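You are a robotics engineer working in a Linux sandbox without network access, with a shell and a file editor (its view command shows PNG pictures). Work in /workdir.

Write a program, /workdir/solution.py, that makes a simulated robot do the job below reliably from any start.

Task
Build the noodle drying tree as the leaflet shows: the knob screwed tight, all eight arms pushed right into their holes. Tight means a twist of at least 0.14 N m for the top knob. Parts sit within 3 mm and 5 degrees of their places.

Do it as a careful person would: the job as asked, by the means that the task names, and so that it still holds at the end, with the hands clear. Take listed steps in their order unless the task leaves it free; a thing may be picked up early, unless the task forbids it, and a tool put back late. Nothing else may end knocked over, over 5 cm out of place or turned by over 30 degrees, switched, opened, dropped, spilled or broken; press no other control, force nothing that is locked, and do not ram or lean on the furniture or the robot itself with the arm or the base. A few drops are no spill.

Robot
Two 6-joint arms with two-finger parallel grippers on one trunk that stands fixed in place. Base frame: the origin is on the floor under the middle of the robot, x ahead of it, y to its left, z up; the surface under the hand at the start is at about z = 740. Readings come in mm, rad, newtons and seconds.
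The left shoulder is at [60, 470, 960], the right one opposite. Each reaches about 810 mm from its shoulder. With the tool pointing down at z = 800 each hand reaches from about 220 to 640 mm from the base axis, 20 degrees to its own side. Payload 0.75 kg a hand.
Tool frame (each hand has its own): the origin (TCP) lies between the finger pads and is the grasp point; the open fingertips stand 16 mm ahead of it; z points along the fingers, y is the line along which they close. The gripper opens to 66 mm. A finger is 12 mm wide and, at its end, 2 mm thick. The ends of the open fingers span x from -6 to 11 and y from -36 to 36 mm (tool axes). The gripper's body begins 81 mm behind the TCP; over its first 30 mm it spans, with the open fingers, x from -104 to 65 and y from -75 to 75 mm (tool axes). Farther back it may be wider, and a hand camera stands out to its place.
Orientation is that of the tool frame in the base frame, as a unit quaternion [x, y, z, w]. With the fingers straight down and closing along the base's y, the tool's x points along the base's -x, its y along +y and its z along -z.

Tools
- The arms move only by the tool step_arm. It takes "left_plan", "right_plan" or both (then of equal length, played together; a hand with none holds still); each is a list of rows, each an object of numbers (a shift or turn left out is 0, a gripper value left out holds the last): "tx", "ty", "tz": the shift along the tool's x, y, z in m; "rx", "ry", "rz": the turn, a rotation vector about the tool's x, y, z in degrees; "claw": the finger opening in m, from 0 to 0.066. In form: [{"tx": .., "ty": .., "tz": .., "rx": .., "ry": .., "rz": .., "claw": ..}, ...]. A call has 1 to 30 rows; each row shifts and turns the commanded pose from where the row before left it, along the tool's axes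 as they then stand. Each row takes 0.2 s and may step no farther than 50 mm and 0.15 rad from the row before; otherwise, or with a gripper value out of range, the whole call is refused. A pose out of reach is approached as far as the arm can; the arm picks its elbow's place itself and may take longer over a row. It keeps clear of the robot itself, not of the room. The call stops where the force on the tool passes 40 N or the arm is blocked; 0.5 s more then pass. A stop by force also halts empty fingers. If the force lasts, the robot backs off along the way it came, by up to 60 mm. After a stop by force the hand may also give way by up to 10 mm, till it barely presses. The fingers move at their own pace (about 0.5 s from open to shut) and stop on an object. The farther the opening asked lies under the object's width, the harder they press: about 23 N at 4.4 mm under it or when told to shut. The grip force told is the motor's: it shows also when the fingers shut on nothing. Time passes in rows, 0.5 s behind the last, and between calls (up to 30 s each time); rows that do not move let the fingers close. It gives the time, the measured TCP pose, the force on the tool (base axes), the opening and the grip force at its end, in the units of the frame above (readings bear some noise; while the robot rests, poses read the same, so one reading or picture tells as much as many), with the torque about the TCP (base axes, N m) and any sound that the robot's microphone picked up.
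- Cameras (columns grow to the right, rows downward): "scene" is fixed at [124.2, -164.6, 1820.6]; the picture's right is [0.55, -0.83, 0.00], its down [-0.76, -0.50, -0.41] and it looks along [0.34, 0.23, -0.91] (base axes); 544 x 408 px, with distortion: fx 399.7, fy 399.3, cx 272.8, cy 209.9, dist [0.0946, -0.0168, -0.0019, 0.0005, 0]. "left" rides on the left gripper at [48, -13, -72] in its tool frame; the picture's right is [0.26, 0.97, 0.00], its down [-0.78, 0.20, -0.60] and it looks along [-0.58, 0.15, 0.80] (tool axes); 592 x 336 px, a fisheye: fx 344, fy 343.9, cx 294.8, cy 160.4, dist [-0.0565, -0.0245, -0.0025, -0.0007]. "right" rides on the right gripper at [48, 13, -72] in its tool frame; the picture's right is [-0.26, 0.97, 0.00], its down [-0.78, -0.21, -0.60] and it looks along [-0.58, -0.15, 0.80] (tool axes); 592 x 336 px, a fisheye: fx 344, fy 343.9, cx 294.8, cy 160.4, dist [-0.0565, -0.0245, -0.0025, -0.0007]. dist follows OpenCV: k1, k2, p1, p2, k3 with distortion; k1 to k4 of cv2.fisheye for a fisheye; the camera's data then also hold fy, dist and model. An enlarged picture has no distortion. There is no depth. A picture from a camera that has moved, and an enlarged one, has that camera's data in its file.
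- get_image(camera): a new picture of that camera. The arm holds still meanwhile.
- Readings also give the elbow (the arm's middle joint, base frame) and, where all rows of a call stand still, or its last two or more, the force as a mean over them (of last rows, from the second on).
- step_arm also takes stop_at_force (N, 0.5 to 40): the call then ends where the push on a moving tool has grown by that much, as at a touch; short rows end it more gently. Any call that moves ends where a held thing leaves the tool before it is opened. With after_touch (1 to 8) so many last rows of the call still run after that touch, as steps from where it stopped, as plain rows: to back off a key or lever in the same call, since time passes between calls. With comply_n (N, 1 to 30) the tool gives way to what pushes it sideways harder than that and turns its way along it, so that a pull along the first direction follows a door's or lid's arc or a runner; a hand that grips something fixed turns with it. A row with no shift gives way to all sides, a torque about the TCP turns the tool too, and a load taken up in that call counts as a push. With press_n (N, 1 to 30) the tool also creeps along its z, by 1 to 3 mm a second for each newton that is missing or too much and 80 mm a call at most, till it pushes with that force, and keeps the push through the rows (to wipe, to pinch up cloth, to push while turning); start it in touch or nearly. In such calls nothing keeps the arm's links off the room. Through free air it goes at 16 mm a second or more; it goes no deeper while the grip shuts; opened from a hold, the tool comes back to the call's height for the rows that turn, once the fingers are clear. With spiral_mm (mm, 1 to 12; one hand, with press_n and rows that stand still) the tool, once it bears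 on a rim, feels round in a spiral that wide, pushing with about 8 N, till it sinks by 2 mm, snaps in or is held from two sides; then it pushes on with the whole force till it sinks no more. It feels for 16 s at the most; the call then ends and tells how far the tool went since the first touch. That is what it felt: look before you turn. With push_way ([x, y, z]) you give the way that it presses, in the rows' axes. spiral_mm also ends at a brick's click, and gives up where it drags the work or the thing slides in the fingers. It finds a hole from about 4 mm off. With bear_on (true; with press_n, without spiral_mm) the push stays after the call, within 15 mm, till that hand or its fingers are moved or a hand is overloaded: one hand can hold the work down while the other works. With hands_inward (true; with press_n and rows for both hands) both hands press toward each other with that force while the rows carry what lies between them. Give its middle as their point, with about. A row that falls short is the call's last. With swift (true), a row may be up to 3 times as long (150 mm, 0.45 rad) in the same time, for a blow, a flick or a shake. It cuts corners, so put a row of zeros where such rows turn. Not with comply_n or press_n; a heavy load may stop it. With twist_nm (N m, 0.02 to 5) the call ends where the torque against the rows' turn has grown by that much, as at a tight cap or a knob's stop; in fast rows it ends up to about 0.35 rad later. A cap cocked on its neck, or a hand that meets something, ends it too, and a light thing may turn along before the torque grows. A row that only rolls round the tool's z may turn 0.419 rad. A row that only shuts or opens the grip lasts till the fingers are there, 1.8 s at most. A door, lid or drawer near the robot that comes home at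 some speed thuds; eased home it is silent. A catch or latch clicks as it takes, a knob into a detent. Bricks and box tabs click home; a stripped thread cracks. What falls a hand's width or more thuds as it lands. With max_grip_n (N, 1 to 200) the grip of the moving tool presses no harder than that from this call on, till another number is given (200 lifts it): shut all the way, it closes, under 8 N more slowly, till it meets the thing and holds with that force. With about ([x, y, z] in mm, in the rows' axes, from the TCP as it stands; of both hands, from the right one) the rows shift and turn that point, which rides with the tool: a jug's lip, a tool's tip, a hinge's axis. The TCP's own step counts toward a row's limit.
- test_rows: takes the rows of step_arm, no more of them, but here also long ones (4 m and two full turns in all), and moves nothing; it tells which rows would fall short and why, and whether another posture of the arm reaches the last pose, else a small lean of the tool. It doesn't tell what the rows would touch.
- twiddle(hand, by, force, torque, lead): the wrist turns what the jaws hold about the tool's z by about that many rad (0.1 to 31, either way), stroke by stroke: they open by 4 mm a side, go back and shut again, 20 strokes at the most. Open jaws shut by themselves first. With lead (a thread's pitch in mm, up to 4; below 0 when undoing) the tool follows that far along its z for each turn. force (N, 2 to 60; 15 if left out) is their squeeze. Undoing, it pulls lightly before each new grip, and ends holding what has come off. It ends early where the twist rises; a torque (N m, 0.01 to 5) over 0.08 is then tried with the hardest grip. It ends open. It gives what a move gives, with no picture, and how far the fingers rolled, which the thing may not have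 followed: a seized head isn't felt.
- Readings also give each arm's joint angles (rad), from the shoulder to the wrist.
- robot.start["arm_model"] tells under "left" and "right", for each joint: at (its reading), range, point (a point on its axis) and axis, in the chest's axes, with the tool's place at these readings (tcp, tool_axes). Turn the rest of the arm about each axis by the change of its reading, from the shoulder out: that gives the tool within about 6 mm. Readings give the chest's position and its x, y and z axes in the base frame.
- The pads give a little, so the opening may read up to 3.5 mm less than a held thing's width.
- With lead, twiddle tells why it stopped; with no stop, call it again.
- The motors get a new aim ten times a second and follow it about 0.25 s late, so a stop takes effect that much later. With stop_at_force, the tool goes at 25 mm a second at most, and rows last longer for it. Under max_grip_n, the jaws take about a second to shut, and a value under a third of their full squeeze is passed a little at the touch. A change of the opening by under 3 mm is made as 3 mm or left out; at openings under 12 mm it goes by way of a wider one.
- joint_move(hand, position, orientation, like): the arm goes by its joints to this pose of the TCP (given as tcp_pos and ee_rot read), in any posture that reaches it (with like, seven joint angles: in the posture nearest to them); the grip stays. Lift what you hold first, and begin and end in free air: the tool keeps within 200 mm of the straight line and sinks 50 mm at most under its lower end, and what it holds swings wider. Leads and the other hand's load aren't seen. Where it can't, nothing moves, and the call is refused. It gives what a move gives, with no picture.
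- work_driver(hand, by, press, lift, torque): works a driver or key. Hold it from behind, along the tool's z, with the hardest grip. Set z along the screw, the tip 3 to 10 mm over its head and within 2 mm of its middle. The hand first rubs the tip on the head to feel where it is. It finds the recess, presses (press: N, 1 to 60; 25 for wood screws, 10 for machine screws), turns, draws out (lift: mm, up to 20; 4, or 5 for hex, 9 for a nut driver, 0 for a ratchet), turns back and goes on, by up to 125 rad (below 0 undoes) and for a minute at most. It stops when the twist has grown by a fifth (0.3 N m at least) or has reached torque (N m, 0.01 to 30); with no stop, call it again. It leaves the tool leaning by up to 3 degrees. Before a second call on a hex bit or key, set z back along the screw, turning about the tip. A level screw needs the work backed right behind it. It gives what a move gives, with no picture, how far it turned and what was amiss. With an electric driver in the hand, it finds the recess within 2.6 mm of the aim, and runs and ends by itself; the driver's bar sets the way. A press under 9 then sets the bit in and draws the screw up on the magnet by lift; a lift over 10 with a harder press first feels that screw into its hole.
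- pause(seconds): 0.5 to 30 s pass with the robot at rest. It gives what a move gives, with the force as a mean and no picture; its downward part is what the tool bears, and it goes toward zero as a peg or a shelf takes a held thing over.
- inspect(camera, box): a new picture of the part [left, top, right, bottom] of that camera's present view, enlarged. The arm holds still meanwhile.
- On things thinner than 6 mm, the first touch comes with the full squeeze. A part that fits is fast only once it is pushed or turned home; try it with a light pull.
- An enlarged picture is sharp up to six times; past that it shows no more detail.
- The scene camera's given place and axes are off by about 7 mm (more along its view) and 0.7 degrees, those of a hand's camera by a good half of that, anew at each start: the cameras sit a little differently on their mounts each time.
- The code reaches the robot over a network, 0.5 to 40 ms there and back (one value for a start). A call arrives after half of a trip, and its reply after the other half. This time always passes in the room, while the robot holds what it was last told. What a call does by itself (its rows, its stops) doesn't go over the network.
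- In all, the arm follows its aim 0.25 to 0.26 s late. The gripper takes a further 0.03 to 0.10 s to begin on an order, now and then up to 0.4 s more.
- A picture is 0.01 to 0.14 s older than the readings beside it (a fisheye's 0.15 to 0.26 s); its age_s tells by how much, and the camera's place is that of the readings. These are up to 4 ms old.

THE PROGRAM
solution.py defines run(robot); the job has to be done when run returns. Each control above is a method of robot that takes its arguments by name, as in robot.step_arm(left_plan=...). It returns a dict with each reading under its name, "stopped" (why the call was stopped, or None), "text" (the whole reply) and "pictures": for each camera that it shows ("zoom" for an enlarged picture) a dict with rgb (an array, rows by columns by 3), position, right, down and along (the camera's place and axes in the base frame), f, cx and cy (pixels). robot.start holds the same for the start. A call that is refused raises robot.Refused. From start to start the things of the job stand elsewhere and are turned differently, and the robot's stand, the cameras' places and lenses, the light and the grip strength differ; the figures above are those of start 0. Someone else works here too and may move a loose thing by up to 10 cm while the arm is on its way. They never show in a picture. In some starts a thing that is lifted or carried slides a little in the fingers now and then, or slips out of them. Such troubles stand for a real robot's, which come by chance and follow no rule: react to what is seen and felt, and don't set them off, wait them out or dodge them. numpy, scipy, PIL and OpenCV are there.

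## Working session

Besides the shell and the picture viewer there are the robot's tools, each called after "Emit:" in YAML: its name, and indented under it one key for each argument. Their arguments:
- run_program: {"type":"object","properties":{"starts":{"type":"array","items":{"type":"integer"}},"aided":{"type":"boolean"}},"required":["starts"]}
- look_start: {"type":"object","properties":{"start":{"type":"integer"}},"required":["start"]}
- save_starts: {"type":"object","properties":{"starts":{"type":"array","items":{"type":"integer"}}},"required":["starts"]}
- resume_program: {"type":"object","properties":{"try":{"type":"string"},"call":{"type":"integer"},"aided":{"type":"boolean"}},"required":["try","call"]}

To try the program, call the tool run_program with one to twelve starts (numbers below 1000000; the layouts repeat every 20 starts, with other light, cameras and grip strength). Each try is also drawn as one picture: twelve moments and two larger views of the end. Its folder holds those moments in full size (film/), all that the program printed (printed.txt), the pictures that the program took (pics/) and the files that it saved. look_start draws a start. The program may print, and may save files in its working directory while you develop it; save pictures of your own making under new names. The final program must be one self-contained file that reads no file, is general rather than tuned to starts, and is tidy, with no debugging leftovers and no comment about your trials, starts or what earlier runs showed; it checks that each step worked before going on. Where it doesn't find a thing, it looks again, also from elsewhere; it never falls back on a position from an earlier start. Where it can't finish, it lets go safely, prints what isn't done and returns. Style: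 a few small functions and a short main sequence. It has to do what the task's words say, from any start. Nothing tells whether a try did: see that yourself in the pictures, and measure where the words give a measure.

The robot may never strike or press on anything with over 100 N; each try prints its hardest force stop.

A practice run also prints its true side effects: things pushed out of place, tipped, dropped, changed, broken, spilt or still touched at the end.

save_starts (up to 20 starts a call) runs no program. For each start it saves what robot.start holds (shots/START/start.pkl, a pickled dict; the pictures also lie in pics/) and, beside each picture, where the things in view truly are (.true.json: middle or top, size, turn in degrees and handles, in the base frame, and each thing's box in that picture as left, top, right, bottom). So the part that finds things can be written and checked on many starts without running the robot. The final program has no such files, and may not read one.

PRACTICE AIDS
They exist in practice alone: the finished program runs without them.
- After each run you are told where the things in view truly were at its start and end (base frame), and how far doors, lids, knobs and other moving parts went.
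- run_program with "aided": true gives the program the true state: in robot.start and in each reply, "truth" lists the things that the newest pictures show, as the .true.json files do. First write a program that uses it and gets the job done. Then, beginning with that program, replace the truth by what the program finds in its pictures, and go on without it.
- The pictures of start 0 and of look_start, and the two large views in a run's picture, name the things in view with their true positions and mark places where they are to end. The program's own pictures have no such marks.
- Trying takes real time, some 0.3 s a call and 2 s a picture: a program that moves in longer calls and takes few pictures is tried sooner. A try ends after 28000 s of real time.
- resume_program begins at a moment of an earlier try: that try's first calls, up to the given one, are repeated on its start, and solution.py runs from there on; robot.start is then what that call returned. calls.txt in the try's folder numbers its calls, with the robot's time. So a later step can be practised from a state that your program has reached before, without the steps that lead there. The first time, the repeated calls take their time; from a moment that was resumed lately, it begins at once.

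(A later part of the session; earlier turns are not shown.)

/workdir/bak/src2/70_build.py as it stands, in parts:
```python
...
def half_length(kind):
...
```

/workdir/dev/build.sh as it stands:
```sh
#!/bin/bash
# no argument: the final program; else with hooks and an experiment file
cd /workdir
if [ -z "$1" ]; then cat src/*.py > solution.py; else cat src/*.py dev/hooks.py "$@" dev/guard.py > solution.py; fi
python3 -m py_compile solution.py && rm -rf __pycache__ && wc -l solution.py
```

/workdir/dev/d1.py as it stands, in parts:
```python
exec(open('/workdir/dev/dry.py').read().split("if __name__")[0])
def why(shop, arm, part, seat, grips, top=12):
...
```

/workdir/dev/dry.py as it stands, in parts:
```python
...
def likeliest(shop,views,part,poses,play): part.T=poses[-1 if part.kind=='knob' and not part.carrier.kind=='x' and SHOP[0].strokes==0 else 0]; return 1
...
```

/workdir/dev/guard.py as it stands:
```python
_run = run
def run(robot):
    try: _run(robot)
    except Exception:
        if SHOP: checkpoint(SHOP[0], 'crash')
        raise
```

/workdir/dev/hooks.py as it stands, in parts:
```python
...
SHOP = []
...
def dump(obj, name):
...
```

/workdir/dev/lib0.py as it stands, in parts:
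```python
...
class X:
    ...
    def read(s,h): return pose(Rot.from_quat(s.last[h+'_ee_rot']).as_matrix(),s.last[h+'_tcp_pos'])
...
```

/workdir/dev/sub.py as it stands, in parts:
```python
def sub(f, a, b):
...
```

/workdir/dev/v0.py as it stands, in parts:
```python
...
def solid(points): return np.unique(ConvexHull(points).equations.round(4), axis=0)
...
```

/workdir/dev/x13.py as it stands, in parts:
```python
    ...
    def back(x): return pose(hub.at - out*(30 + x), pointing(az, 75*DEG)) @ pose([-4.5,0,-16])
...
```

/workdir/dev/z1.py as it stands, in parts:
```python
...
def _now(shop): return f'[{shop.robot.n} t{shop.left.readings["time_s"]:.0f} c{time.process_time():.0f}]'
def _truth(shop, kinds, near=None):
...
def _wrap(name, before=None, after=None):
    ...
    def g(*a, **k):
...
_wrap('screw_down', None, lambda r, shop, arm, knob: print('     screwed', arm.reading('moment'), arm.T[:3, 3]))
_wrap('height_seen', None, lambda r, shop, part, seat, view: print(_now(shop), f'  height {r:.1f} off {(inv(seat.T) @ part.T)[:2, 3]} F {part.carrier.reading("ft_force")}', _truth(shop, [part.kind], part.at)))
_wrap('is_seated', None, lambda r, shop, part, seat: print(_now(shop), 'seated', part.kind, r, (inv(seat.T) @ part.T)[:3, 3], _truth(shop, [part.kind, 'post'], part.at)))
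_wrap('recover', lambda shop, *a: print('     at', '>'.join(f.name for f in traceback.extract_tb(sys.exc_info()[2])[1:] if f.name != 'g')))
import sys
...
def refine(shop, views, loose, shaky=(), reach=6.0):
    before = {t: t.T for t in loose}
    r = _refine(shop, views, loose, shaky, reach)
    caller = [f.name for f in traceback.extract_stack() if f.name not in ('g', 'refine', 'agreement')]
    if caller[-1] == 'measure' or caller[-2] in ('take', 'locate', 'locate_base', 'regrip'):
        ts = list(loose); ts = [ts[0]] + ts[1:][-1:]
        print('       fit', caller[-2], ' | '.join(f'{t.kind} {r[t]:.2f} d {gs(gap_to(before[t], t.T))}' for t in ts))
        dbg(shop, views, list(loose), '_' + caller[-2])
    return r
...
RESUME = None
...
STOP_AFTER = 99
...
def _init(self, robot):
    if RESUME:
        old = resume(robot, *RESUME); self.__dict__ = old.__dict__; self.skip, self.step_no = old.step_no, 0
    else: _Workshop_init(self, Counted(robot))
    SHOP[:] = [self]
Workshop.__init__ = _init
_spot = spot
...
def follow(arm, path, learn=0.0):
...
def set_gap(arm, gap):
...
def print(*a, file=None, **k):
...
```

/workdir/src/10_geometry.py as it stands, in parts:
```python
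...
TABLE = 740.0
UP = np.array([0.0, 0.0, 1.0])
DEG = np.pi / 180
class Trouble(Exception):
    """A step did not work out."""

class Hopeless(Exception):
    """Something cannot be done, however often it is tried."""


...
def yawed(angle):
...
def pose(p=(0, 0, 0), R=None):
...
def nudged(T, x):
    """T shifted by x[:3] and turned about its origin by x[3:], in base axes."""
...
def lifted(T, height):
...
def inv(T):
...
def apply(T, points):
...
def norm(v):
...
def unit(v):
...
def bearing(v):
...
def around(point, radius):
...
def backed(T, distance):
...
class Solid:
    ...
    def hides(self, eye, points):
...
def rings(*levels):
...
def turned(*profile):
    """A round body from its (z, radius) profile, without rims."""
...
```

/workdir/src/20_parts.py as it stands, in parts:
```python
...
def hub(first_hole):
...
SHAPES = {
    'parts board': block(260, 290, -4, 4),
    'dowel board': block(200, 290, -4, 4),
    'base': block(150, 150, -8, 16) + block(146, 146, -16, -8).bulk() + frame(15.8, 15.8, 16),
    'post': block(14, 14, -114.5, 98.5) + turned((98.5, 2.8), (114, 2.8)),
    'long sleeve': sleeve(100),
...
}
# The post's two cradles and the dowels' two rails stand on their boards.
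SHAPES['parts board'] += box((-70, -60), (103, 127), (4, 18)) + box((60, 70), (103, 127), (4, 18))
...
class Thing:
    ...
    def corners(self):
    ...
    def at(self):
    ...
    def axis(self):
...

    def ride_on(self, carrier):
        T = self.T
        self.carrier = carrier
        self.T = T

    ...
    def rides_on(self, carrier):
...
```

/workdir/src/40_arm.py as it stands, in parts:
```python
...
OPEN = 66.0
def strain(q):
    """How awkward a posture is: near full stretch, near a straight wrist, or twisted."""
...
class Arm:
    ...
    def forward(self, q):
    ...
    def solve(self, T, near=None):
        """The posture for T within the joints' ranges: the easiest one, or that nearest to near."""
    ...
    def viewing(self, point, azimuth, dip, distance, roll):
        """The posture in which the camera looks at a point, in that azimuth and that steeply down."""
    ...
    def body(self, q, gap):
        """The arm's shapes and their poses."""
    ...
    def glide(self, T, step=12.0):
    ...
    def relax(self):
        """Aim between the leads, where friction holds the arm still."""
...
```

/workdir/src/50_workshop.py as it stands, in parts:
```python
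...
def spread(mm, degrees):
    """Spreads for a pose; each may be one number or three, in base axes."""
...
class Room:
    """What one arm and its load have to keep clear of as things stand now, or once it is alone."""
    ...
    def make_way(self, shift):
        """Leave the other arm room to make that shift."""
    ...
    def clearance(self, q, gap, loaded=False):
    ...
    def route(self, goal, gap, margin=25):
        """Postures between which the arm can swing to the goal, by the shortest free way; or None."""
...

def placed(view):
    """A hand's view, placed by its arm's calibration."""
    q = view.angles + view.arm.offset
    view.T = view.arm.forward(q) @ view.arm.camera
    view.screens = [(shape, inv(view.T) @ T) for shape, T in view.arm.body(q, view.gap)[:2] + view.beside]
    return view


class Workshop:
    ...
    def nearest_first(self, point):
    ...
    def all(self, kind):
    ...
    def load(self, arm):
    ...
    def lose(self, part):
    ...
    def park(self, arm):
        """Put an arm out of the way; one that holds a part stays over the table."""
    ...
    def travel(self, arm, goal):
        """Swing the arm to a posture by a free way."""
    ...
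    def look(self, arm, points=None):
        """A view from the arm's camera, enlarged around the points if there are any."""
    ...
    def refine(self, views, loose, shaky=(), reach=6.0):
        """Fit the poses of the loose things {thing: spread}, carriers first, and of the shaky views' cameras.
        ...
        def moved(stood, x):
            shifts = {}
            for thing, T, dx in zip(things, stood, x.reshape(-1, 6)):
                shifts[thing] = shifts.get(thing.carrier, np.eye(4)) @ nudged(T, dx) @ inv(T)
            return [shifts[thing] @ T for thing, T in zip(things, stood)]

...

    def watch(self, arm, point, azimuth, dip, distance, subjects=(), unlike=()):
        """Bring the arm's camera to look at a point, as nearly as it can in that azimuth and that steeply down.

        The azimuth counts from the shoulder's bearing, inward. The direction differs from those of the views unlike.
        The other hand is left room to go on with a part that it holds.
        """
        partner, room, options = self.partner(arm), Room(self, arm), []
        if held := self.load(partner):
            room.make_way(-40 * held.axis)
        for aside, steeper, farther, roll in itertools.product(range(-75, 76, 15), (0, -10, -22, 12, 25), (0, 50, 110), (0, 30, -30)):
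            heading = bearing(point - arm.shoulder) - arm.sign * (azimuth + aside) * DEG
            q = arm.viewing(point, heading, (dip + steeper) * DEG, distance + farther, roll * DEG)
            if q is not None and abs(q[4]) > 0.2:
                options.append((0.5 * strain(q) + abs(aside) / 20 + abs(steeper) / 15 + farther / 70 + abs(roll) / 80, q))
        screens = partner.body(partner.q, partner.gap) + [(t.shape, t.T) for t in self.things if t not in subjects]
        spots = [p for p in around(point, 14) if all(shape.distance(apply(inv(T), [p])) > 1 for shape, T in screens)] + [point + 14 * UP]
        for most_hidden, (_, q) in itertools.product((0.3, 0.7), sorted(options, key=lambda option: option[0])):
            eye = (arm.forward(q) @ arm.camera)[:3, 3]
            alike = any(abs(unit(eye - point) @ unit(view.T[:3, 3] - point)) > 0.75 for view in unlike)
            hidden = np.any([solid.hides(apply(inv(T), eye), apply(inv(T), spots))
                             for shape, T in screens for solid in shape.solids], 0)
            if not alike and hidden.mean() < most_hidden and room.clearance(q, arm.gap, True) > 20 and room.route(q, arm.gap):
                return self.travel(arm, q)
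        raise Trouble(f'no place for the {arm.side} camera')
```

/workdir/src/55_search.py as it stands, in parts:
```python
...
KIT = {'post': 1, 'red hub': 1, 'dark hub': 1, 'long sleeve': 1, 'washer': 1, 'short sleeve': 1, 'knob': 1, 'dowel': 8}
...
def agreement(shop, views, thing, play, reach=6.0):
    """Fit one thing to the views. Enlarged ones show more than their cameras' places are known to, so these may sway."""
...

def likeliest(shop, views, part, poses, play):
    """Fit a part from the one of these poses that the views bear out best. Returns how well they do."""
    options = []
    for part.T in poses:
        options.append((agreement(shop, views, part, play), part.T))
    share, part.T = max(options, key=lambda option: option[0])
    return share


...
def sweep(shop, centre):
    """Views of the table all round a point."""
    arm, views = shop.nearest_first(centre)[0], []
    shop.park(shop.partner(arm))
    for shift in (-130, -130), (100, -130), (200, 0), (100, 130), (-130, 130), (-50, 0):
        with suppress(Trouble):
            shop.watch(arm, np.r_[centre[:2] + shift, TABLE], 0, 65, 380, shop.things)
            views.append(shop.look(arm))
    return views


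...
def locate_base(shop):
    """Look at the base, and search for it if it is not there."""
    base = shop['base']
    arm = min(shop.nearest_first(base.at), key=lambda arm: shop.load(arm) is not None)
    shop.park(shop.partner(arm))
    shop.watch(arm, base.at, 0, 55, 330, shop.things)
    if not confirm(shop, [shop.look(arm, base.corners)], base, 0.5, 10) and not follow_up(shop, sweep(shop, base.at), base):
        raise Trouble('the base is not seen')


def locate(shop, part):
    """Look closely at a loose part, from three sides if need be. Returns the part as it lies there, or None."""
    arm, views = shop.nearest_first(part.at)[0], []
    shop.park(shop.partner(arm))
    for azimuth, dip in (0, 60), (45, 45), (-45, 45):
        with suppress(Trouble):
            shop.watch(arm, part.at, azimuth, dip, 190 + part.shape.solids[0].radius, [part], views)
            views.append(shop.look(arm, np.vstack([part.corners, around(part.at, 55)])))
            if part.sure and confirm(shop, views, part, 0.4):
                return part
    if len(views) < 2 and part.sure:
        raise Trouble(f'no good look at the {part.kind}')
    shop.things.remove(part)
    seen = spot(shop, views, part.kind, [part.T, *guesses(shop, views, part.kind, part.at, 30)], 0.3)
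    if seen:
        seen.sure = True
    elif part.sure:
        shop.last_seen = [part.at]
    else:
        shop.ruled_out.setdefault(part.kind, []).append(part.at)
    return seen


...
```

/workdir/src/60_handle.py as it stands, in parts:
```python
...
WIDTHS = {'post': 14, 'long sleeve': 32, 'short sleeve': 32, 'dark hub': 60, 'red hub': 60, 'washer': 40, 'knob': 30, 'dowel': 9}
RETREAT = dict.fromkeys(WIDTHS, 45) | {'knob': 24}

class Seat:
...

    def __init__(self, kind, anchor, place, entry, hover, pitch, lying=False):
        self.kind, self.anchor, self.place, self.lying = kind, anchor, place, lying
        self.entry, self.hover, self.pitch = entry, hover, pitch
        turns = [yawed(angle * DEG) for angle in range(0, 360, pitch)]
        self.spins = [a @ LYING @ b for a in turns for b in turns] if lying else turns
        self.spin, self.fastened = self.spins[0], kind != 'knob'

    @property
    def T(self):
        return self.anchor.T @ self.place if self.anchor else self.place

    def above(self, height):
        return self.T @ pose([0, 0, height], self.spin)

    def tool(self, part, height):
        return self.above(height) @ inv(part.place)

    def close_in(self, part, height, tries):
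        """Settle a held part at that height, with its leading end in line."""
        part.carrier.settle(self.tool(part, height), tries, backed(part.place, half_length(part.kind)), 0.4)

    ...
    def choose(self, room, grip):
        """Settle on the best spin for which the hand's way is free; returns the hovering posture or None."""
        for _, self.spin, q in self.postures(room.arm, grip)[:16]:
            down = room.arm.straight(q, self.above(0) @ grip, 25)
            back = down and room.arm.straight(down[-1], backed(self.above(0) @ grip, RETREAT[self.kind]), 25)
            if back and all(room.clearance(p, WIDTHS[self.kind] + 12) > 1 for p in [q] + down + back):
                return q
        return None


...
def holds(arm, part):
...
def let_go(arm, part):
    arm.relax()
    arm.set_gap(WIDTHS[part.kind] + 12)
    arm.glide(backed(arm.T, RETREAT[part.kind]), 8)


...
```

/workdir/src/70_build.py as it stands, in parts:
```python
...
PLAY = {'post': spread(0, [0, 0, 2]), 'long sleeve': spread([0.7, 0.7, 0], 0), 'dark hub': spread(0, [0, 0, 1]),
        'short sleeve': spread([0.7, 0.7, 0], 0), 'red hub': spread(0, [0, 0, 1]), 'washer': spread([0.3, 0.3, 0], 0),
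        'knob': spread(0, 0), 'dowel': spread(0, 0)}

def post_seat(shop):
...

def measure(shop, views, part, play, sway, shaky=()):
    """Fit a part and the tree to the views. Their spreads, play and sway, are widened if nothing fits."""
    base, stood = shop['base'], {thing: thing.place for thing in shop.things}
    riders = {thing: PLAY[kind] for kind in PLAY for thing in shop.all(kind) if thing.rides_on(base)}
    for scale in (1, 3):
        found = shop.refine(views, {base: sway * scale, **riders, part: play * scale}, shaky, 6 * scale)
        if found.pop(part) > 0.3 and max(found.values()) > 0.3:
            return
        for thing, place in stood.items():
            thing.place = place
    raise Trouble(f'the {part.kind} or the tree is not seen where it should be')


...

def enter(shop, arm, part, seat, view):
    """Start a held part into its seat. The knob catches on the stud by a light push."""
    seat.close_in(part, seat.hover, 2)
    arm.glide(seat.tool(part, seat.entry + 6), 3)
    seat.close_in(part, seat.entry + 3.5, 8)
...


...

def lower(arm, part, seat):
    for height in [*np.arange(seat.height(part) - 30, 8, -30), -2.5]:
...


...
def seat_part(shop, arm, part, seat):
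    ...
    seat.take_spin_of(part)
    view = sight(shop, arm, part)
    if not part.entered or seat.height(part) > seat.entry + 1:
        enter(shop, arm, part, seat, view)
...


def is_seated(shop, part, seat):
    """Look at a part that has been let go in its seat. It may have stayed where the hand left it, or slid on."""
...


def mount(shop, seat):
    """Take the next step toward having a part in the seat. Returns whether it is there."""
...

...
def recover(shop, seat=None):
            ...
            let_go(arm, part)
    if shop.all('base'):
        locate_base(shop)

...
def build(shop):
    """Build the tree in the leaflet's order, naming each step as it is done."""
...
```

```bash
cd /workdir; cat dev/sub.py; cat > /tmp/ed.py <<'EOF'
import sys; sys.path.insert(0,'dev'); from sub import sub
# pivot
sub('20', '''    def ride_on(self, carrier):''', '''    @property
    def pivot(self):
        """The point in its own frame that it tips about: a seated part's foot, else the middle."""
        return pose([0, 0, -half_length(self.kind) * isinstance(self.carrier, Thing)])

    def ride_on(self, carrier):''')
sub('50', '''shifts.get(thing.carrier, np.eye(4)) @ nudged(T, dx) @ inv(T)''', '''shifts.get(thing.carrier, np.eye(4)) @ nudged(T @ thing.pivot, dx) @ inv(T @ thing.pivot)''')
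sub('20', '''# The post's two cradles''', '''DOWEL_END = turned((60, 4.5), (67.7, 4.5), (70, 3.2)) + rings((70, 3.2))
# The post's two cradles''')
# watch
s = open('src/50_workshop.py').read()
a = s.index('    def watch(')
s = s[:a] + '''    def watch(self, arm, points, azimuth, dip, distance, subjects=(), unlike=()):
        """Bring the arm's camera to look at some points, as nearly as it can in that azimuth and that steeply down.

        The azimuth counts from the shoulder's bearing, inward. The direction differs from those of the views unlike.
        The other hand is left room to go on with a part that it holds.
        """
        partner, room, options = self.partner(arm), Room(self, arm), []
        point, gap = np.mean(points, 0), arm.gap if self.load(arm) else OPEN
        if held := self.load(partner):
            room.make_way(-40 * held.axis)
        for aside, steeper, farther, roll in itertools.product(range(-75, 76, 15), (0, -10, -22, 12, 25), (0, 50, 110), (0, 30, -30)):
            heading = bearing(point - arm.shoulder) - arm.sign * (azimuth + aside) * DEG
            q = arm.viewing(point, heading, (dip + steeper) * DEG, distance + farther, roll * DEG)
            if q is not None and abs(q[4]) > 0.2:
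                options.append((0.5 * strain(q) + abs(aside) / 20 + abs(steeper) / 15 + farther / 70 + abs(roll) / 80, q))
        screens = partner.body(partner.q, partner.gap) + [(t.shape, t.T) for t in self.things if t not in subjects]
        spots = [[p for p in around(middle, 14) if all(shape.distance(apply(inv(T), [p])) > 1 for shape, T in screens)]
                 or [middle + 14 * UP] for middle in points]
        for most_hidden, (_, q) in itertools.product((0.3, 0.7), sorted(options, key=lambda option: option[0])):
            eye = (arm.forward(q) @ arm.camera)[:3, 3]
            alike = any(abs(unit(eye - point) @ unit(view.T[:3, 3] - point)) > 0.75 for view in unlike)
            if (not alike and all(hidden_share(screens + arm.body(q, OPEN)[:2], eye, group) < most_hidden for group in spots)
                    and room.clearance(q, gap, True) > 20 and room.route(q, arm.gap)):
                self.travel(arm, q)
                return arm.set_gap(gap) if gap - arm.gap > 3 else None
        raise Trouble(f'no place for the {arm.side} camera')
'''
open('src/50_workshop.py', 'w').write(s)
sub('50', '''def placed(view):''', '''def hidden_share(screens, eye, points):
    return np.any([solid.hides(apply(inv(T), eye), apply(inv(T), points)) for shape, T in screens for solid in shape.solids], 0).mean()


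def placed(view):''')
sub('55', '''shop.watch(arm, np.r_[centre[:2] + shift, TABLE], 0''', '''shop.watch(arm, [np.r_[centre[:2] + shift, TABLE]], 0''')
sub('55', '''shop.watch(arm, base.at, 0''', '''shop.watch(arm, [base.at], 0''')
sub('55', '''shop.watch(arm, part.at, azimuth''', '''shop.watch(arm, [part.at], azimuth''')
sub('55', '''options.append((agreement(shop, views, part, play), part.T))''', '''options.append((shop.refine(views, {part: play}, reach=reach)[part], part.T))''')
sub('55', '''def likeliest(shop, views, part, poses, play):''', '''def likeliest(shop, views, part, poses, play, reach=6.0):''')
# release
sub('60', '''RETREAT = dict''', '''RELEASE = {kind: width + 12 for kind, width in WIDTHS.items()} | {'dowel': 36}
RETREAT = dict''')
sub('60', '''room.clearance(p, WIDTHS[self.kind] + 12)''', '''room.clearance(p, RELEASE[self.kind])''')
sub('60', '''arm.set_gap(WIDTHS[part.kind] + 12)''', '''arm.set_gap(RELEASE[part.kind])''')

s = open('src/70_build.py').read()
a, b = s.index('def measure('), s.index('def lower(')
s = s[:a] + '''def stand_upright(shop):
    """Take the post to be upright again. It is loose in the base, and tips under the lightest push."""
    post = shop['post']
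    post.place = post_seat(shop).place @ pose(R=yawed(bearing(post.place[:3, 0])))


def measure(shop, views, part, play, sway, shaky=(), tilt=0.0):
    """Fit a part and the tree to the views. The spreads of the part, the base and the post's tilt widen if nothing fits."""
    base, stood = shop['base'], {thing: thing.place for thing in shop.things}
    riders = {thing: PLAY[kind] + spread(0, [tilt, tilt, 0]) * (kind == 'post') for kind in PLAY for thing in shop.all(kind) if thing.rides_on(base)}
    for scale in (1, 3):
        found = shop.refine(views, {base: sway * scale, **riders, part: play * scale}, shaky, 6 * scale)
        if found.pop(part) > 0.3 and max(found.values()) > 0.3:
            return
        for thing, place in stood.items():
            thing.place = place
    raise Trouble(f'the {part.kind} or the tree is not seen where it should be')


def outlook(part, seat):
    """The point to watch while a part goes into its seat, and the points to have in view."""
    height = seat.entry + 10 if part.kind == 'dowel' else seat.height(part)
    end = seat.above(height - half_length(part.kind))[:3, 3]
    return end, np.vstack([around(end, 70 if part.kind == 'dowel' else 50), part.corners[norm(part.corners - end) < 160]])


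def sight(shop, arm, part, seat):
    """Measure a held part against the tree, with the other hand's camera from two sides. Returns its last view."""
    observer, (end, points), views, level = shop.partner(arm), outlook(part, seat), [], part.kind == 'dowel'
    arm.relax()
    for azimuth, dip, distance in ((-25, 15, 240), (25, 55, 240)) if level else ((45, 20, 200), (-25, 20, 200)):
        shop.watch(observer, [end], azimuth, dip, distance, [part, *shop.all('post'), shop['base']], views)
        views.append(shop.look(observer, points))
    play = spread(3, 0 if part.kind == 'knob' else 3)
    measure(shop, views + [shop.look(arm)], part, play, spread([3, 3, 2], [0, 0, 1]), views, 0.5 * level)
    return views[-1]


def wiggle(arm, part, seat, height):
    """Push on toward that height in small circles."""
    T = seat.tool(part, height)
    path = [arm.solve(pose(seat.T[:3, :3] @ yawed(a) @ [1.5, 0, 0]) @ T, arm.q) for a in np.arange(13)]
    arm.follow([q for q in path if q is not None] + [arm.solve(T, arm.q)])


def enter(arm, part, seat):
    """Start a held part into its seat. The knob catches on the stud by a light push."""
    seat.close_in(part, seat.hover, 2)
    arm.glide(seat.tool(part, seat.entry + 6), 3)
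    seat.close_in(part, seat.entry + 3.5, 8)
    seat.close_in(part, seat.entry - 3.5, 1)
    if part.kind not in ('knob', 'dowel'):
        arm.glide(seat.tool(part, seat.entry - 9), 1.5)
        if seat.height(part) > seat.entry - 5:
            wiggle(arm, part, seat, seat.entry - 10)
            if seat.height(part) > seat.entry - 5:
                back_out(arm, part, seat)
    part.entered = True


def back_out(arm, part, seat):
    arm.glide(seat.tool(part, seat.hover), 4)
    part.entered = False
    raise Trouble(f'the {part.kind} did not go in')


def height_seen(shop, dowel, seat, view):
    """A held dowel's height over its seat, by another look from where the view was taken."""
    again = shop.look(view.arm, outlook(dowel, seat)[1])
    again.T = view.T @ inv(view.told) @ again.told
    measure(shop, [again], dowel, spread(0.5, 1), spread([0.7, 0.7, 0], 0), tilt=2.0)
    return seat.height(dowel)


def push_in(shop, arm, dowel, seat, view):
    """Push a dowel to the bottom of its hole, following the hole as the post tips, and ease the post back."""
    height = seat.height(dowel)
    for k in range(7):
        arm.glide(seat.tool(dowel, max(height - (5 if height > seat.entry - 5 else 9), -2 - k / 2)), 1.5)
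        height = height_seen(shop, dowel, seat, view)
        if height < 0.7 or (k > 1 and height > seat.entry - 4):
            break
    stand_upright(shop)
    if height > seat.entry - 8:
        back_out(arm, dowel, seat)
    if seat.height(dowel) < height - 3:
        arm.glide(seat.tool(dowel, height - 1.5), 1.5)


''' + s[b:]
a, b = s.index('def is_seated('), s.index('def mount(')
s = s[:a] + '''def see_on_post(shop, arm, part, seat):
    """Measure a part of the stack. It may have stayed where the hand left it, or slid on."""
    poses = [seat.above(height) for height in np.arange(0, max(seat.height(part), 0) + 5, 5)]
    points = np.vstack([apply(T, part.shape.corners) for T in poses])
    shop.watch(arm, [points.mean(0)], 0, 20, 200 + 0.6 * np.ptp(points[:, 2]), [part, seat.anchor, *shop.all('post')])
    view = shop.look(arm, np.vstack([points, around(apply(poses[0], -half_length(part.kind) * UP), 60)]))
    likeliest(shop, [view], part, poses, spread(2, [0.5, 0.5, 2]))
    part.T = min(poses, key=lambda T: norm(T[:3, 3] - part.at))
    measure(shop, [view], part, spread([0.4, 0.4, 3], [0, 0, 2]), spread([2, 2, 0], [0, 0, 1]), [view])
    part.T = seat.above(seat.height(part) * (seat.height(part) > SLACK[part.kind]))


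def see_in_hub(shop, arm, dowel, seat):
    """Measure a dowel in its hole, where it droops: first its line, then where on that line it ends."""
    stand_upright(shop)
    foot, views = seat.above(0) @ dowel.pivot, []
    dowel.T = nudged(foot, np.r_[0, 0, 0, DROOP * np.cross(UP, foot[:3, 2])]) @ inv(dowel.pivot)
    ends = apply(dowel.T, [[0, 0, -40], [0, 0, 75]])
    for azimuth, dip in (0, 70), (20, 30):
        shop.watch(arm, ends, azimuth, dip, 290, [dowel], views)
        views.append(shop.look(arm, np.vstack([around(ends[1], 25), around(seat.anchor.at, 45)])))
    measure(shop, views, dowel, spread(0.5, [2, 2, 3]), spread([2, 2, 0.5], [0, 0, 1]), views, 0.5)
    dowel.shape = DOWEL_END
    likeliest(shop, views, dowel, [backed(dowel.T, -height) for height in range(-2, 13, 2)], spread(1, 0), 3)
    dowel.shape = SHAPES['dowel']


def is_seated(shop, part, seat):
    """Look at a part that has been let go in its seat."""
    arm, base = shop.nearest_first(part.at)[0], shop['base']
    part.ride_on(seat.anchor)
    base.T = lifted(base.T, TABLE + half_length('base') - base.at[2])
    shop.park(shop.partner(arm))
    (see_in_hub if part.kind == 'dowel' else see_on_post)(shop, arm, part, seat)
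    seated = seat.fastened and seat.height(part) < SLACK[part.kind]
    part.ride_on(seat.anchor if seated else None)
    return seated


''' + s[b:]
open('src/70_build.py', 'w').write(s)
sub('70', '''        'knob': spread(0, 0), 'dowel': spread(0, 0)}''', '''        'knob': spread(0, 0)}
# How far out of its seat a part may measure, and how a dowel droops in its hole.
SLACK, DROOP = dict.fromkeys(KIT, 2.0) | {'dowel': 1.5}, 3 * DEG''')
sub('70', '''    view = sight(shop, arm, part)
''', '''    view = sight(shop, arm, part, seat)
''')
sub('70', '''        enter(shop, arm, part, seat, view)''', '''        enter(arm, part, seat)''')
sub('70', '''    raise Trouble(f'the {part.kind} or the tree is not seen where it should be')''', '''    raise Unseen(f'the {part.kind} or the tree is not seen where it should be')''')
sub('70', '''    (see_in_hub if part.kind == 'dowel' else see_on_post)(shop, arm, part, seat)
''', '''    try:
        (see_in_hub if part.kind == 'dowel' else see_on_post)(shop, arm, part, seat)
    except Unseen:
        shop.lose(part)
        raise
''')
sub('10', '''class Hopeless(''', '''class Unseen(Trouble):
    """The pictures do not show a thing where it should be."""


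class Hopeless(''')
sub('70', '''    if shop.all('base'):
        locate_base(shop)''', '''    if shop.all('base') and not any(part.entered for part in shop.things if isinstance(part.carrier, Arm)):
        locate_base(shop)''')
EOF
python3 /tmp/ed.py; cat dev/dry.py
```

```text
def sub(f, a, b):
    import glob
    f=glob.glob(f'/workdir/src/{f}*')[0] if '/' not in f else f
    s=open(f).read(); assert s.count(a)==1,(f,a,s.count(a)); open(f,'w').write(s.replace(a,b))
# kinematic dry run of the build on the surveyed layouts
import os; os.environ['OPENBLAS_NUM_THREADS']='1'
exec(open('/workdir/dev/t1.py').read())
LOG=[]; V=int(os.environ.get('V',0))
def log(s):
    LOG.append(s)
    if V: sys.stdout.write(s+'\n')
Arm.q=property(lambda a:a._q); Arm.gap=property(lambda a:a._gap)
def _follow(a,path,learn=1.0):
    shop=SHOP[0]; shop.moves+=1; shop.rows+=len(path)
    if len(path)>0 and shop.check:
        room=Room(shop,a,[t for t in shop.things if level_span(t.at,a.forward(path[-1])[:3,3])<80 and abs(t.at[2]-a.forward(path[-1])[2,3])<80 and t.kind in KIT or level_span(t.at,a.T[:3,3])<80 and abs(t.at[2]-a.T[2,3])<80 and t.kind in KIT])
        c=min(room.clearance(q,a.gap) for q in list(path[::3])+[path[-1]])
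        if c<0.5: log(f'!clear {a.side} {c:.1f} in {[f.name for f in traceback.extract_stack()[-5:-1]]}')
    a._q=path[-1]
Arm.follow=_follow
def _swing(a,q): a._q=q; SHOP[0].swings+=1
Arm.swing=_swing; Arm.relax=lambda a:None
def _roll(a,to,step=0.4,**o):
    a._q=np.r_[a._q[:5],to]; a.command=a._q
    if o: SHOP[0].strokes+=1; return SHOP[0].strokes>6
Arm.roll=_roll
def _gap(a,g):
    if g==0:
        t=min((t for t in SHOP[0].things if t.kind in KIT),key=lambda t:t.shape.distance(apply(inv(t.T),[a.T[:3,3]+5*a.T[:3,2]])))
        g=WIDTHS[t.kind]-1.5
    a._gap=min(g,66)
Arm.set_gap=_gap
Arm.reading=lambda a,n:np.array([0,0,0.3])
class FV: model=None
def tighten(arm,knob): return True
def likeliest(shop,views,part,poses,play): part.T=poses[-1 if part.kind=='knob' and not part.carrier.kind=='x' and SHOP[0].strokes==0 else 0]; return 1
def _look(shop,arm,points=None):
    v=FV(); v.arm=arm; v.T=v.told=arm.T@arm.camera; shop.looks+=1
    if points is not None: Lens(arm.picture).window(apply(inv(v.T),points))
    return v
Workshop.look=_look
Workshop.refine=lambda shop,views,loose,shaky=(),reach=6.0:{t:1.0 for t in loose}
def spot(shop,views,kind,poses,least):
    t=Thing(kind,poses[0]); shop.things.append(t); return t
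def guesses(*a): return []
def survey(shop): return True
_take,_put,_hand,_ws=take,put_down,hand_over,work_spot
def take(shop,arm,part,grip,opening):
    log(f'take {part.kind} {arm.side} lean {np.degrees(np.arccos(-grip[2,2])):.0f} h {grip[2,3]:.0f} open {opening} cpu {time.process_time():.0f}'); shop.takes.append(arm.side[0]+part.kind[:2]); return _take(shop,arm,part,grip,opening)
def work_spot(shop):
    r=_ws(shop); s=r[0]+shop['base'].at; log(f'spot {shop["base"].at} -> {s} L {level_span(s,shop.left.shoulder):.0f} R {level_span(s,shop.right.shoulder):.0f} {[t.kind for t in r[1]]}'); return r
_rec=recover
def recover(shop,*a):
    tb=traceback.extract_tb(sys.exc_info()[2]); log('!  at '+'>'.join(f.name for f in tb[1:]))
    if os.environ.get('STOP'): raise Hopeless('stop')
    _rec(shop,*a)
def one(n):
    global print
    LOG.clear(); t0=time.process_time()
    shop=load(f'/tmp/sur{n}.pkl')[0]; SHOP[:]=[shop]
    shop.moves=shop.rows=shop.looks=shop.swings=shop.strokes=0; shop.check=True; shop.takes=[]
    for a in shop.left,shop.right: a._q=a.rest.copy(); a._gap=66.
    for t in shop.things: t.entered=False
    D=np.mean([t.at for t in shop.all('dowel')],0)-shop['base'].at; th=load(f'/tmp/sur{n}.pkl')[5]; D-=np.mean([t.at for t in th if t.kind=='dowel'],0)-[t.at for t in th if t.kind=='base'][0]
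    if norm(D)>8: LOG.append(f'!dowels off {D}')
    if n==17: shop['washer'].T=lifted(shop['washer'].T,7.7)
    if os.environ.get('PRE'): exec(os.environ['PRE'])
    _print=print; print=lambda *a,**k: (LOG.append('!'+str(a[0])), V and _print(*a,**k))
    try:
        for step in build(shop): log('done '+step)
        clear_hands(shop)
    except Exception as e:
        LOG.append('!!'+(repr(e) if isinstance(e,Hopeless) else traceback.format_exc()))
    print=_print
    dump(shop,f'/tmp/dry{n}.pkl')
    import collections
    bad=collections.Counter(l for l in LOG if l[0]=='!')
    return f'{n}: cpu {time.process_time()-t0:.0f} moves {shop.moves} looks {shop.looks} swings {shop.swings} {" ".join(shop.takes)} last: {[l for l in LOG if l[:4]=="done"][-1:]}\n   '+[l for l in LOG+['spot'] if l[:4]=='spot'][0]+''.join(f'\n   {c}x {l}' for l,c in bad.items())
if __name__=='__main__': pmap(one,[int(a) for a in sys.argv[1:]] or range(20))
```

```bash
cd /workdir; cat > /tmp/ed.py <<'EOF'
import sys; sys.path.insert(0,'dev'); from sub import sub
Z='/workdir/dev/z1.py'
s=open(Z).read()
a=s.index("_wrap('height_seen'"); b=s.index("_wrap('recover'")
s=s[:a]+'''def _radii(shop, T=None):
    T = T or shop.robot._r.get_image(camera='scene').get('truth', []); g = {t['name']: np.array(t['centre']) for t in T}; out = []
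    for t in T:
        c = np.array(t['centre']); hub = 'dark hub' if c[2] < 915 else 'red hub'
        if t['name'] == 'dowel arm' and 860 < c[2] < 975 and hub in g:
            d = c - g[hub]; out.append((hub[0], round(bearing(d) / DEG), round(float(norm(d[:2])) - 82, 1)))
    return ' '.join(f'{h}{a}:{r}' for h, a, r in sorted(out))
def _true_dowel(shop, part, seat):
    T = shop.robot.last_truth or []; hub = [t for t in T if t['name'] == seat.anchor.kind]
    ds = [t for t in T if t['name'] == 'dowel arm' and norm(np.array(t['centre']) - part.at) < 25]
    if not hub or not ds: return ''
    d = np.array(ds[0]['centre']) - hub[0]['centre']
    return f"TRUE h {norm(d[:2]) - 82:.1f} dz {d[2]} hub {hub[0]['centre']} y{hub[0]['yaw']} dowel y{ds[0]['yaw']} t{ds[0]['tilt']}"
def _tilt(shop): return f'tilt {np.degrees(shop["post"].axis[:2])}'
_wrap('height_seen', None, lambda r, shop, part, seat, view: print(_now(shop), f'  height {r:.1f} off {(inv(seat.T) @ part.T)[:2, 3]} {_tilt(shop)}', _true_dowel(shop, part, seat)))
_wrap('is_seated', None, lambda r, shop, part, seat: print(_now(shop), 'seated', part.kind, r, (inv(seat.T) @ part.T)[:3, 3],
      _true_dowel(shop, part, seat) + ' ALL ' + (_radii(shop) if AIDED[0] else '') if part.kind == 'dowel' else _truth(shop, [part.kind, 'post'], part.at)))
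_measure = measure
def measure(shop, views, part, *a, **k):
    caller = traceback.extract_stack()[-2].name
    if caller == 'see_in_hub': dump((shop, views, part, shop.robot.last_truth), f'sea_{shop.robot.n}.pkl')
    return _measure(shop, views, part, *a, **k)
AIDED = [False]
'''+s[b:]
s=s.replace("if f.name not in ('g', 'refine', 'agreement')]\n    if caller[-1] == 'measure' or caller[-2] in","if f.name not in ('g', 'refine', 'agreement')]\n    if caller[-2:] == ['measure'] * 2: caller.pop()\n    if caller[-1] == 'measure' or caller[-2] in")
s=s.replace("ts = list(loose); ts = [ts[0]] + ts[1:][-1:]","ts = list(loose); ts = [ts[0]] + ts[1:][-1:] if len(ts) < 3 or ts[-1].kind not in PLAY or isinstance(ts[-1].carrier, Arm) else [ts[0], ts[-1]]")
s=s.replace("    SHOP[:] = [self]\n","    SHOP[:] = [self]; AIDED[0] = 'truth' in robot.start or bool(RESUME)\n")
open(Z,'w').write(s)
sub('/workdir/dev/dry.py','def likeliest(shop,views,part,poses,play): part.T=poses[-1 if',"def likeliest(shop,views,part,poses,play,reach=6): part.T=poses[1 if part.kind=='dowel' else -1 if")
EOF
python3 /tmp/ed.py; STOP=1 python3 dev/dry.py 0 1 4 7
```

```text
0: cpu 45 moves 376 looks 159 swings 181 lpo lpo llo lda lsh lre lwa lkn rdo rdo ldo rdo rdo rdo ldo rdo rdo rdo last: ['done last check of the arms']
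   spot [563.44  56.13 756.  ] -> [413.44  86.13 756.  ] L 522 R 659 []
1: cpu 48 moves 400 looks 165 swings 191 lpo lkn lpo llo lda lsh lre lwa lkn rdo ldo rdo rdo ldo rdo rdo rdo ldo rdo rdo last: ['done last check of the arms']
   spot [557.14 122.33 756.  ] -> [377.14 122.33 756.  ] L 471 R 672 ['knob']
4: cpu 51 moves 379 looks 160 swings 182 lpo lpo llo lda lsh lre lwa lkn ldo rdo rdo ldo rdo rdo rdo ldo rdo rdo last: ['done last check of the arms']
   spot [479.26  84.26 756.  ] -> [339.26  64.26 756.  ] L 493 R 603 []
7: cpu 45 moves 380 looks 163 swings 187 lpo rpo llo lda lsh lre lwa lkn rkn rdo rdo ldo rdo rdo rdo rdo rdo rdo last: ['done last check of the arms']
   spot [579.28  -8.18 756.  ] -> [359.28 -48.18 756.  ] L 598 R 517 []
```

```bash
cd /workdir; cat > dev/res.sh <<'EOF'
#!/bin/bash
# dev/res.sh RUN CHECKPOINT [STOP_AFTER]: builds the dev program resuming there and prints the call number
cd /workdir
if [ -z "$1" ]; then echo "" > /tmp/res.py; else
case $2 in c*) C="'$2'";; *) C=$2;; esac
printf "\nRESUME = ('$1', $C)\nSTOP_AFTER = ${3:-99}\n" > /tmp/res.py
grep -h "CHECKPOINT $2 " runs/$1/log.txt; fi
dev/build.sh dev/z1.py /tmp/res.py
EOF
chmod +x dev/res.sh; cat > dev/lg.sh <<'EOF'
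#!/bin/bash
# dev/lg.sh RUN [FROM_CHECKPOINT]: the log without the routine lines
cd /workdir
if [ -z "$2" ]; then cat runs/$1/log.txt; else sed -n "/CHECKPOINT $2 /,\$p" runs/$1/log.txt; fi | grep -v "fit locate\|locate dowel \[\|^     gap\|fit take\|\] base \[\|fit height\|fit regrip\|fit see_\|fit is_seated" | cut -c1-${W:-200}
EOF
chmod +x dev/lg.sh; dev/res.sh 043_start0 9
```

```text
CHECKPOINT 9 at call 713 t=1289 cpu=72
2085 solution.py
```

Emit:
resume_program:
  try: "043_start0"
  call: 713
  aided: true

```text
start 0: the program ran to its end; ended at 2051 s after 364 calls; force stops 0; side effects: hw tree arm1 is still touched; picture: runs/048_start0/film.png
truly, at the start (base frame, mm): weighted tree base middle [566.0, 54.0, 756.0], turned -13.0 degrees; square post middle [538.0, 475.0, 765.0], turned -90.0 degrees; long sleeve middle [599.0, 385.0, 798.0], turned 36.0 degrees; dark hub middle [385.0, 378.0, 757.0], turned -66.0 degrees; short sleeve middle [701.0, 406.0, 755.0], turned 93.0 degrees; red hub middle [394.0, 221.0, 758.0], turned 139.0 degrees; thick washer middle [524.0, 355.0, 752.0], turned -26.0 degrees; dowel arm middle [544.0, -85.0, 762.0], turned 1.0 degrees; dowel arm middle [544.0, -120.0, 762.0], turned 1.0 degrees; dowel arm middle [545.0, -155.0, 762.0], turned 1.0 degrees; dowel arm middle [545.0, -190.0, 762.0], turned 1.0 degrees; dowel arm middle [545.0, -225.0, 762.0], turned 1.0 degrees; dowel arm middle [546.0, -260.0, 762.0], turned 1.0 degrees; dowel arm middle [546.0, -295.0, 762.0], turned 1.0 degrees; dowel arm middle [546.0, -330.0, 762.0], turned 1.0 degrees; top knob middle [505.0, 283.0, 762.0], turned -111.0 degrees
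truly, at the end (base frame, mm): weighted tree base middle [426.0, 92.0, 756.0], turned -11.0 degrees; square post middle [425.0, 92.0, 863.0], turned -101.0 degrees; long sleeve middle [425.0, 92.0, 822.0], turned 92.0 degrees; dark hub middle [424.0, 93.0, 884.0], turned 168.0 degrees; short sleeve middle [424.0, 92.0, 916.0], turned -71.0 degrees; red hub middle [424.0, 93.0, 948.0], turned -101.0 degrees; thick washer middle [423.0, 92.0, 965.0], turned -126.0 degrees; dowel arm middle [504.0, 75.0, 881.0], turned -13.0 degrees; dowel arm middle [386.0, 467.0, 1018.0], turned 0.0 degrees; dowel arm middle [544.0, -154.0, 762.0], turned 1.0 degrees; dowel arm middle [545.0, -189.0, 762.0], turned 1.0 degrees; dowel arm middle [545.0, -224.0, 762.0], turned 1.0 degrees; dowel arm middle [546.0, -259.0, 762.0], turned 1.0 degrees; dowel arm middle [546.0, -294.0, 762.0], turned 1.0 degrees; dowel arm middle [546.0, -329.0, 762.0], turned 1.0 degrees; top knob middle [424.0, 93.0, 984.0], turned -135.0 degrees
Stopped: it did not work out in many tries. Not done: arm, arm, arm, arm, arm, arm, arm, last check of the arms.
```

```bash
cd /workdir; dev/lg.sh 048_start0 | head -120
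```

```text
[720 t1305 c2] take dowel right lean 90 h 4 open 25 at [541.59 -83.58 762.88]
       fit sight base 0.70 d [-1.66  0.27 -0.18] [ 0.    0.   -0.79] | dowel 0.87 d [-0.47 -0.46  0.13] [0.01 0.08 0.03]
[757 t1362 c4]   height 11.5 off [-0.19  0.83] tilt [-0.18 -0.2 ] TRUE h 11.2 dz 0.0 hub [425.0, 92.0, 884.0] y167.0 dowel y-12.0 t43
[760 t1366 c4]   height 3.9 off [-0.04  0.07] tilt [-0.1  -0.17] TRUE h 3.1 dz 0.0 hub [425.0, 93.0, 884.0] y168.0 dowel y-13.0 t43
[763 t1369 c4]   height 0.1 off [ 0.29 -0.1 ] tilt [-0.83 -0.02] TRUE h 0.0 dz 1.0 hub [423.0, 93.0, 884.0] y168.0 dowel y-13.0 t43
[779 t1404 c6] seated dowel True [ 3.12 -1.12 -0.17] TRUE h 0.0 dz -3.0 hub [424.0, 93.0, 884.0] y168.0 dowel y-13.0 t42 ALL d-13:0.0
CHECKPOINT 10 at call 779 t=1404 cpu=6
[786 t1421 c7] take dowel right lean 55 h 20 open 25 at [ 541.88 -118.56  762.99]
[802 t1450 c8] take dowel left lean 60 h 27 open 25 at [ 530.94   -1.04 1024.83]
Trying again: no place for the right camera.
     at counted>mount>seat_part>sight>watch
Trying again: no place for the right camera.
     at counted>mount>seat_part>sight>watch
Trying again: no place for the right camera.
     at counted>mount>seat_part>sight>watch
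Trying again: no place for the right camera.
     at counted>mount>seat_part>sight>watch
Trying again: no place for the right camera.
     at counted>mount>seat_part>sight>watch
Trying again: no place for the right camera.
     at counted>mount>seat_part>sight>watch
Trying again: no place for the right camera.
     at counted>mount>seat_part>sight>watch
Trying again: no place for the right camera.
     at counted>mount>seat_part>sight>watch
Trying again: no place for the right camera.
     at counted>mount>seat_part>sight>watch
Trying again: no place for the right camera.
     at counted>mount>seat_part>sight>watch
Trying again: no place for the right camera.
     at counted>mount>seat_part>sight>watch
Trying again: no place for the right camera.
     at counted>mount>seat_part>sight>watch
Trying again: no place for the right camera.
     at counted>mount>seat_part>sight>watch
Trying again: no place for the right camera.
     at counted>mount>seat_part>sight>watch
Stopped: it did not work out in many tries. Not done: arm, arm, arm, arm, arm, arm, arm, last check of the arms.
[1073 t2042 c20] put down dowel
```

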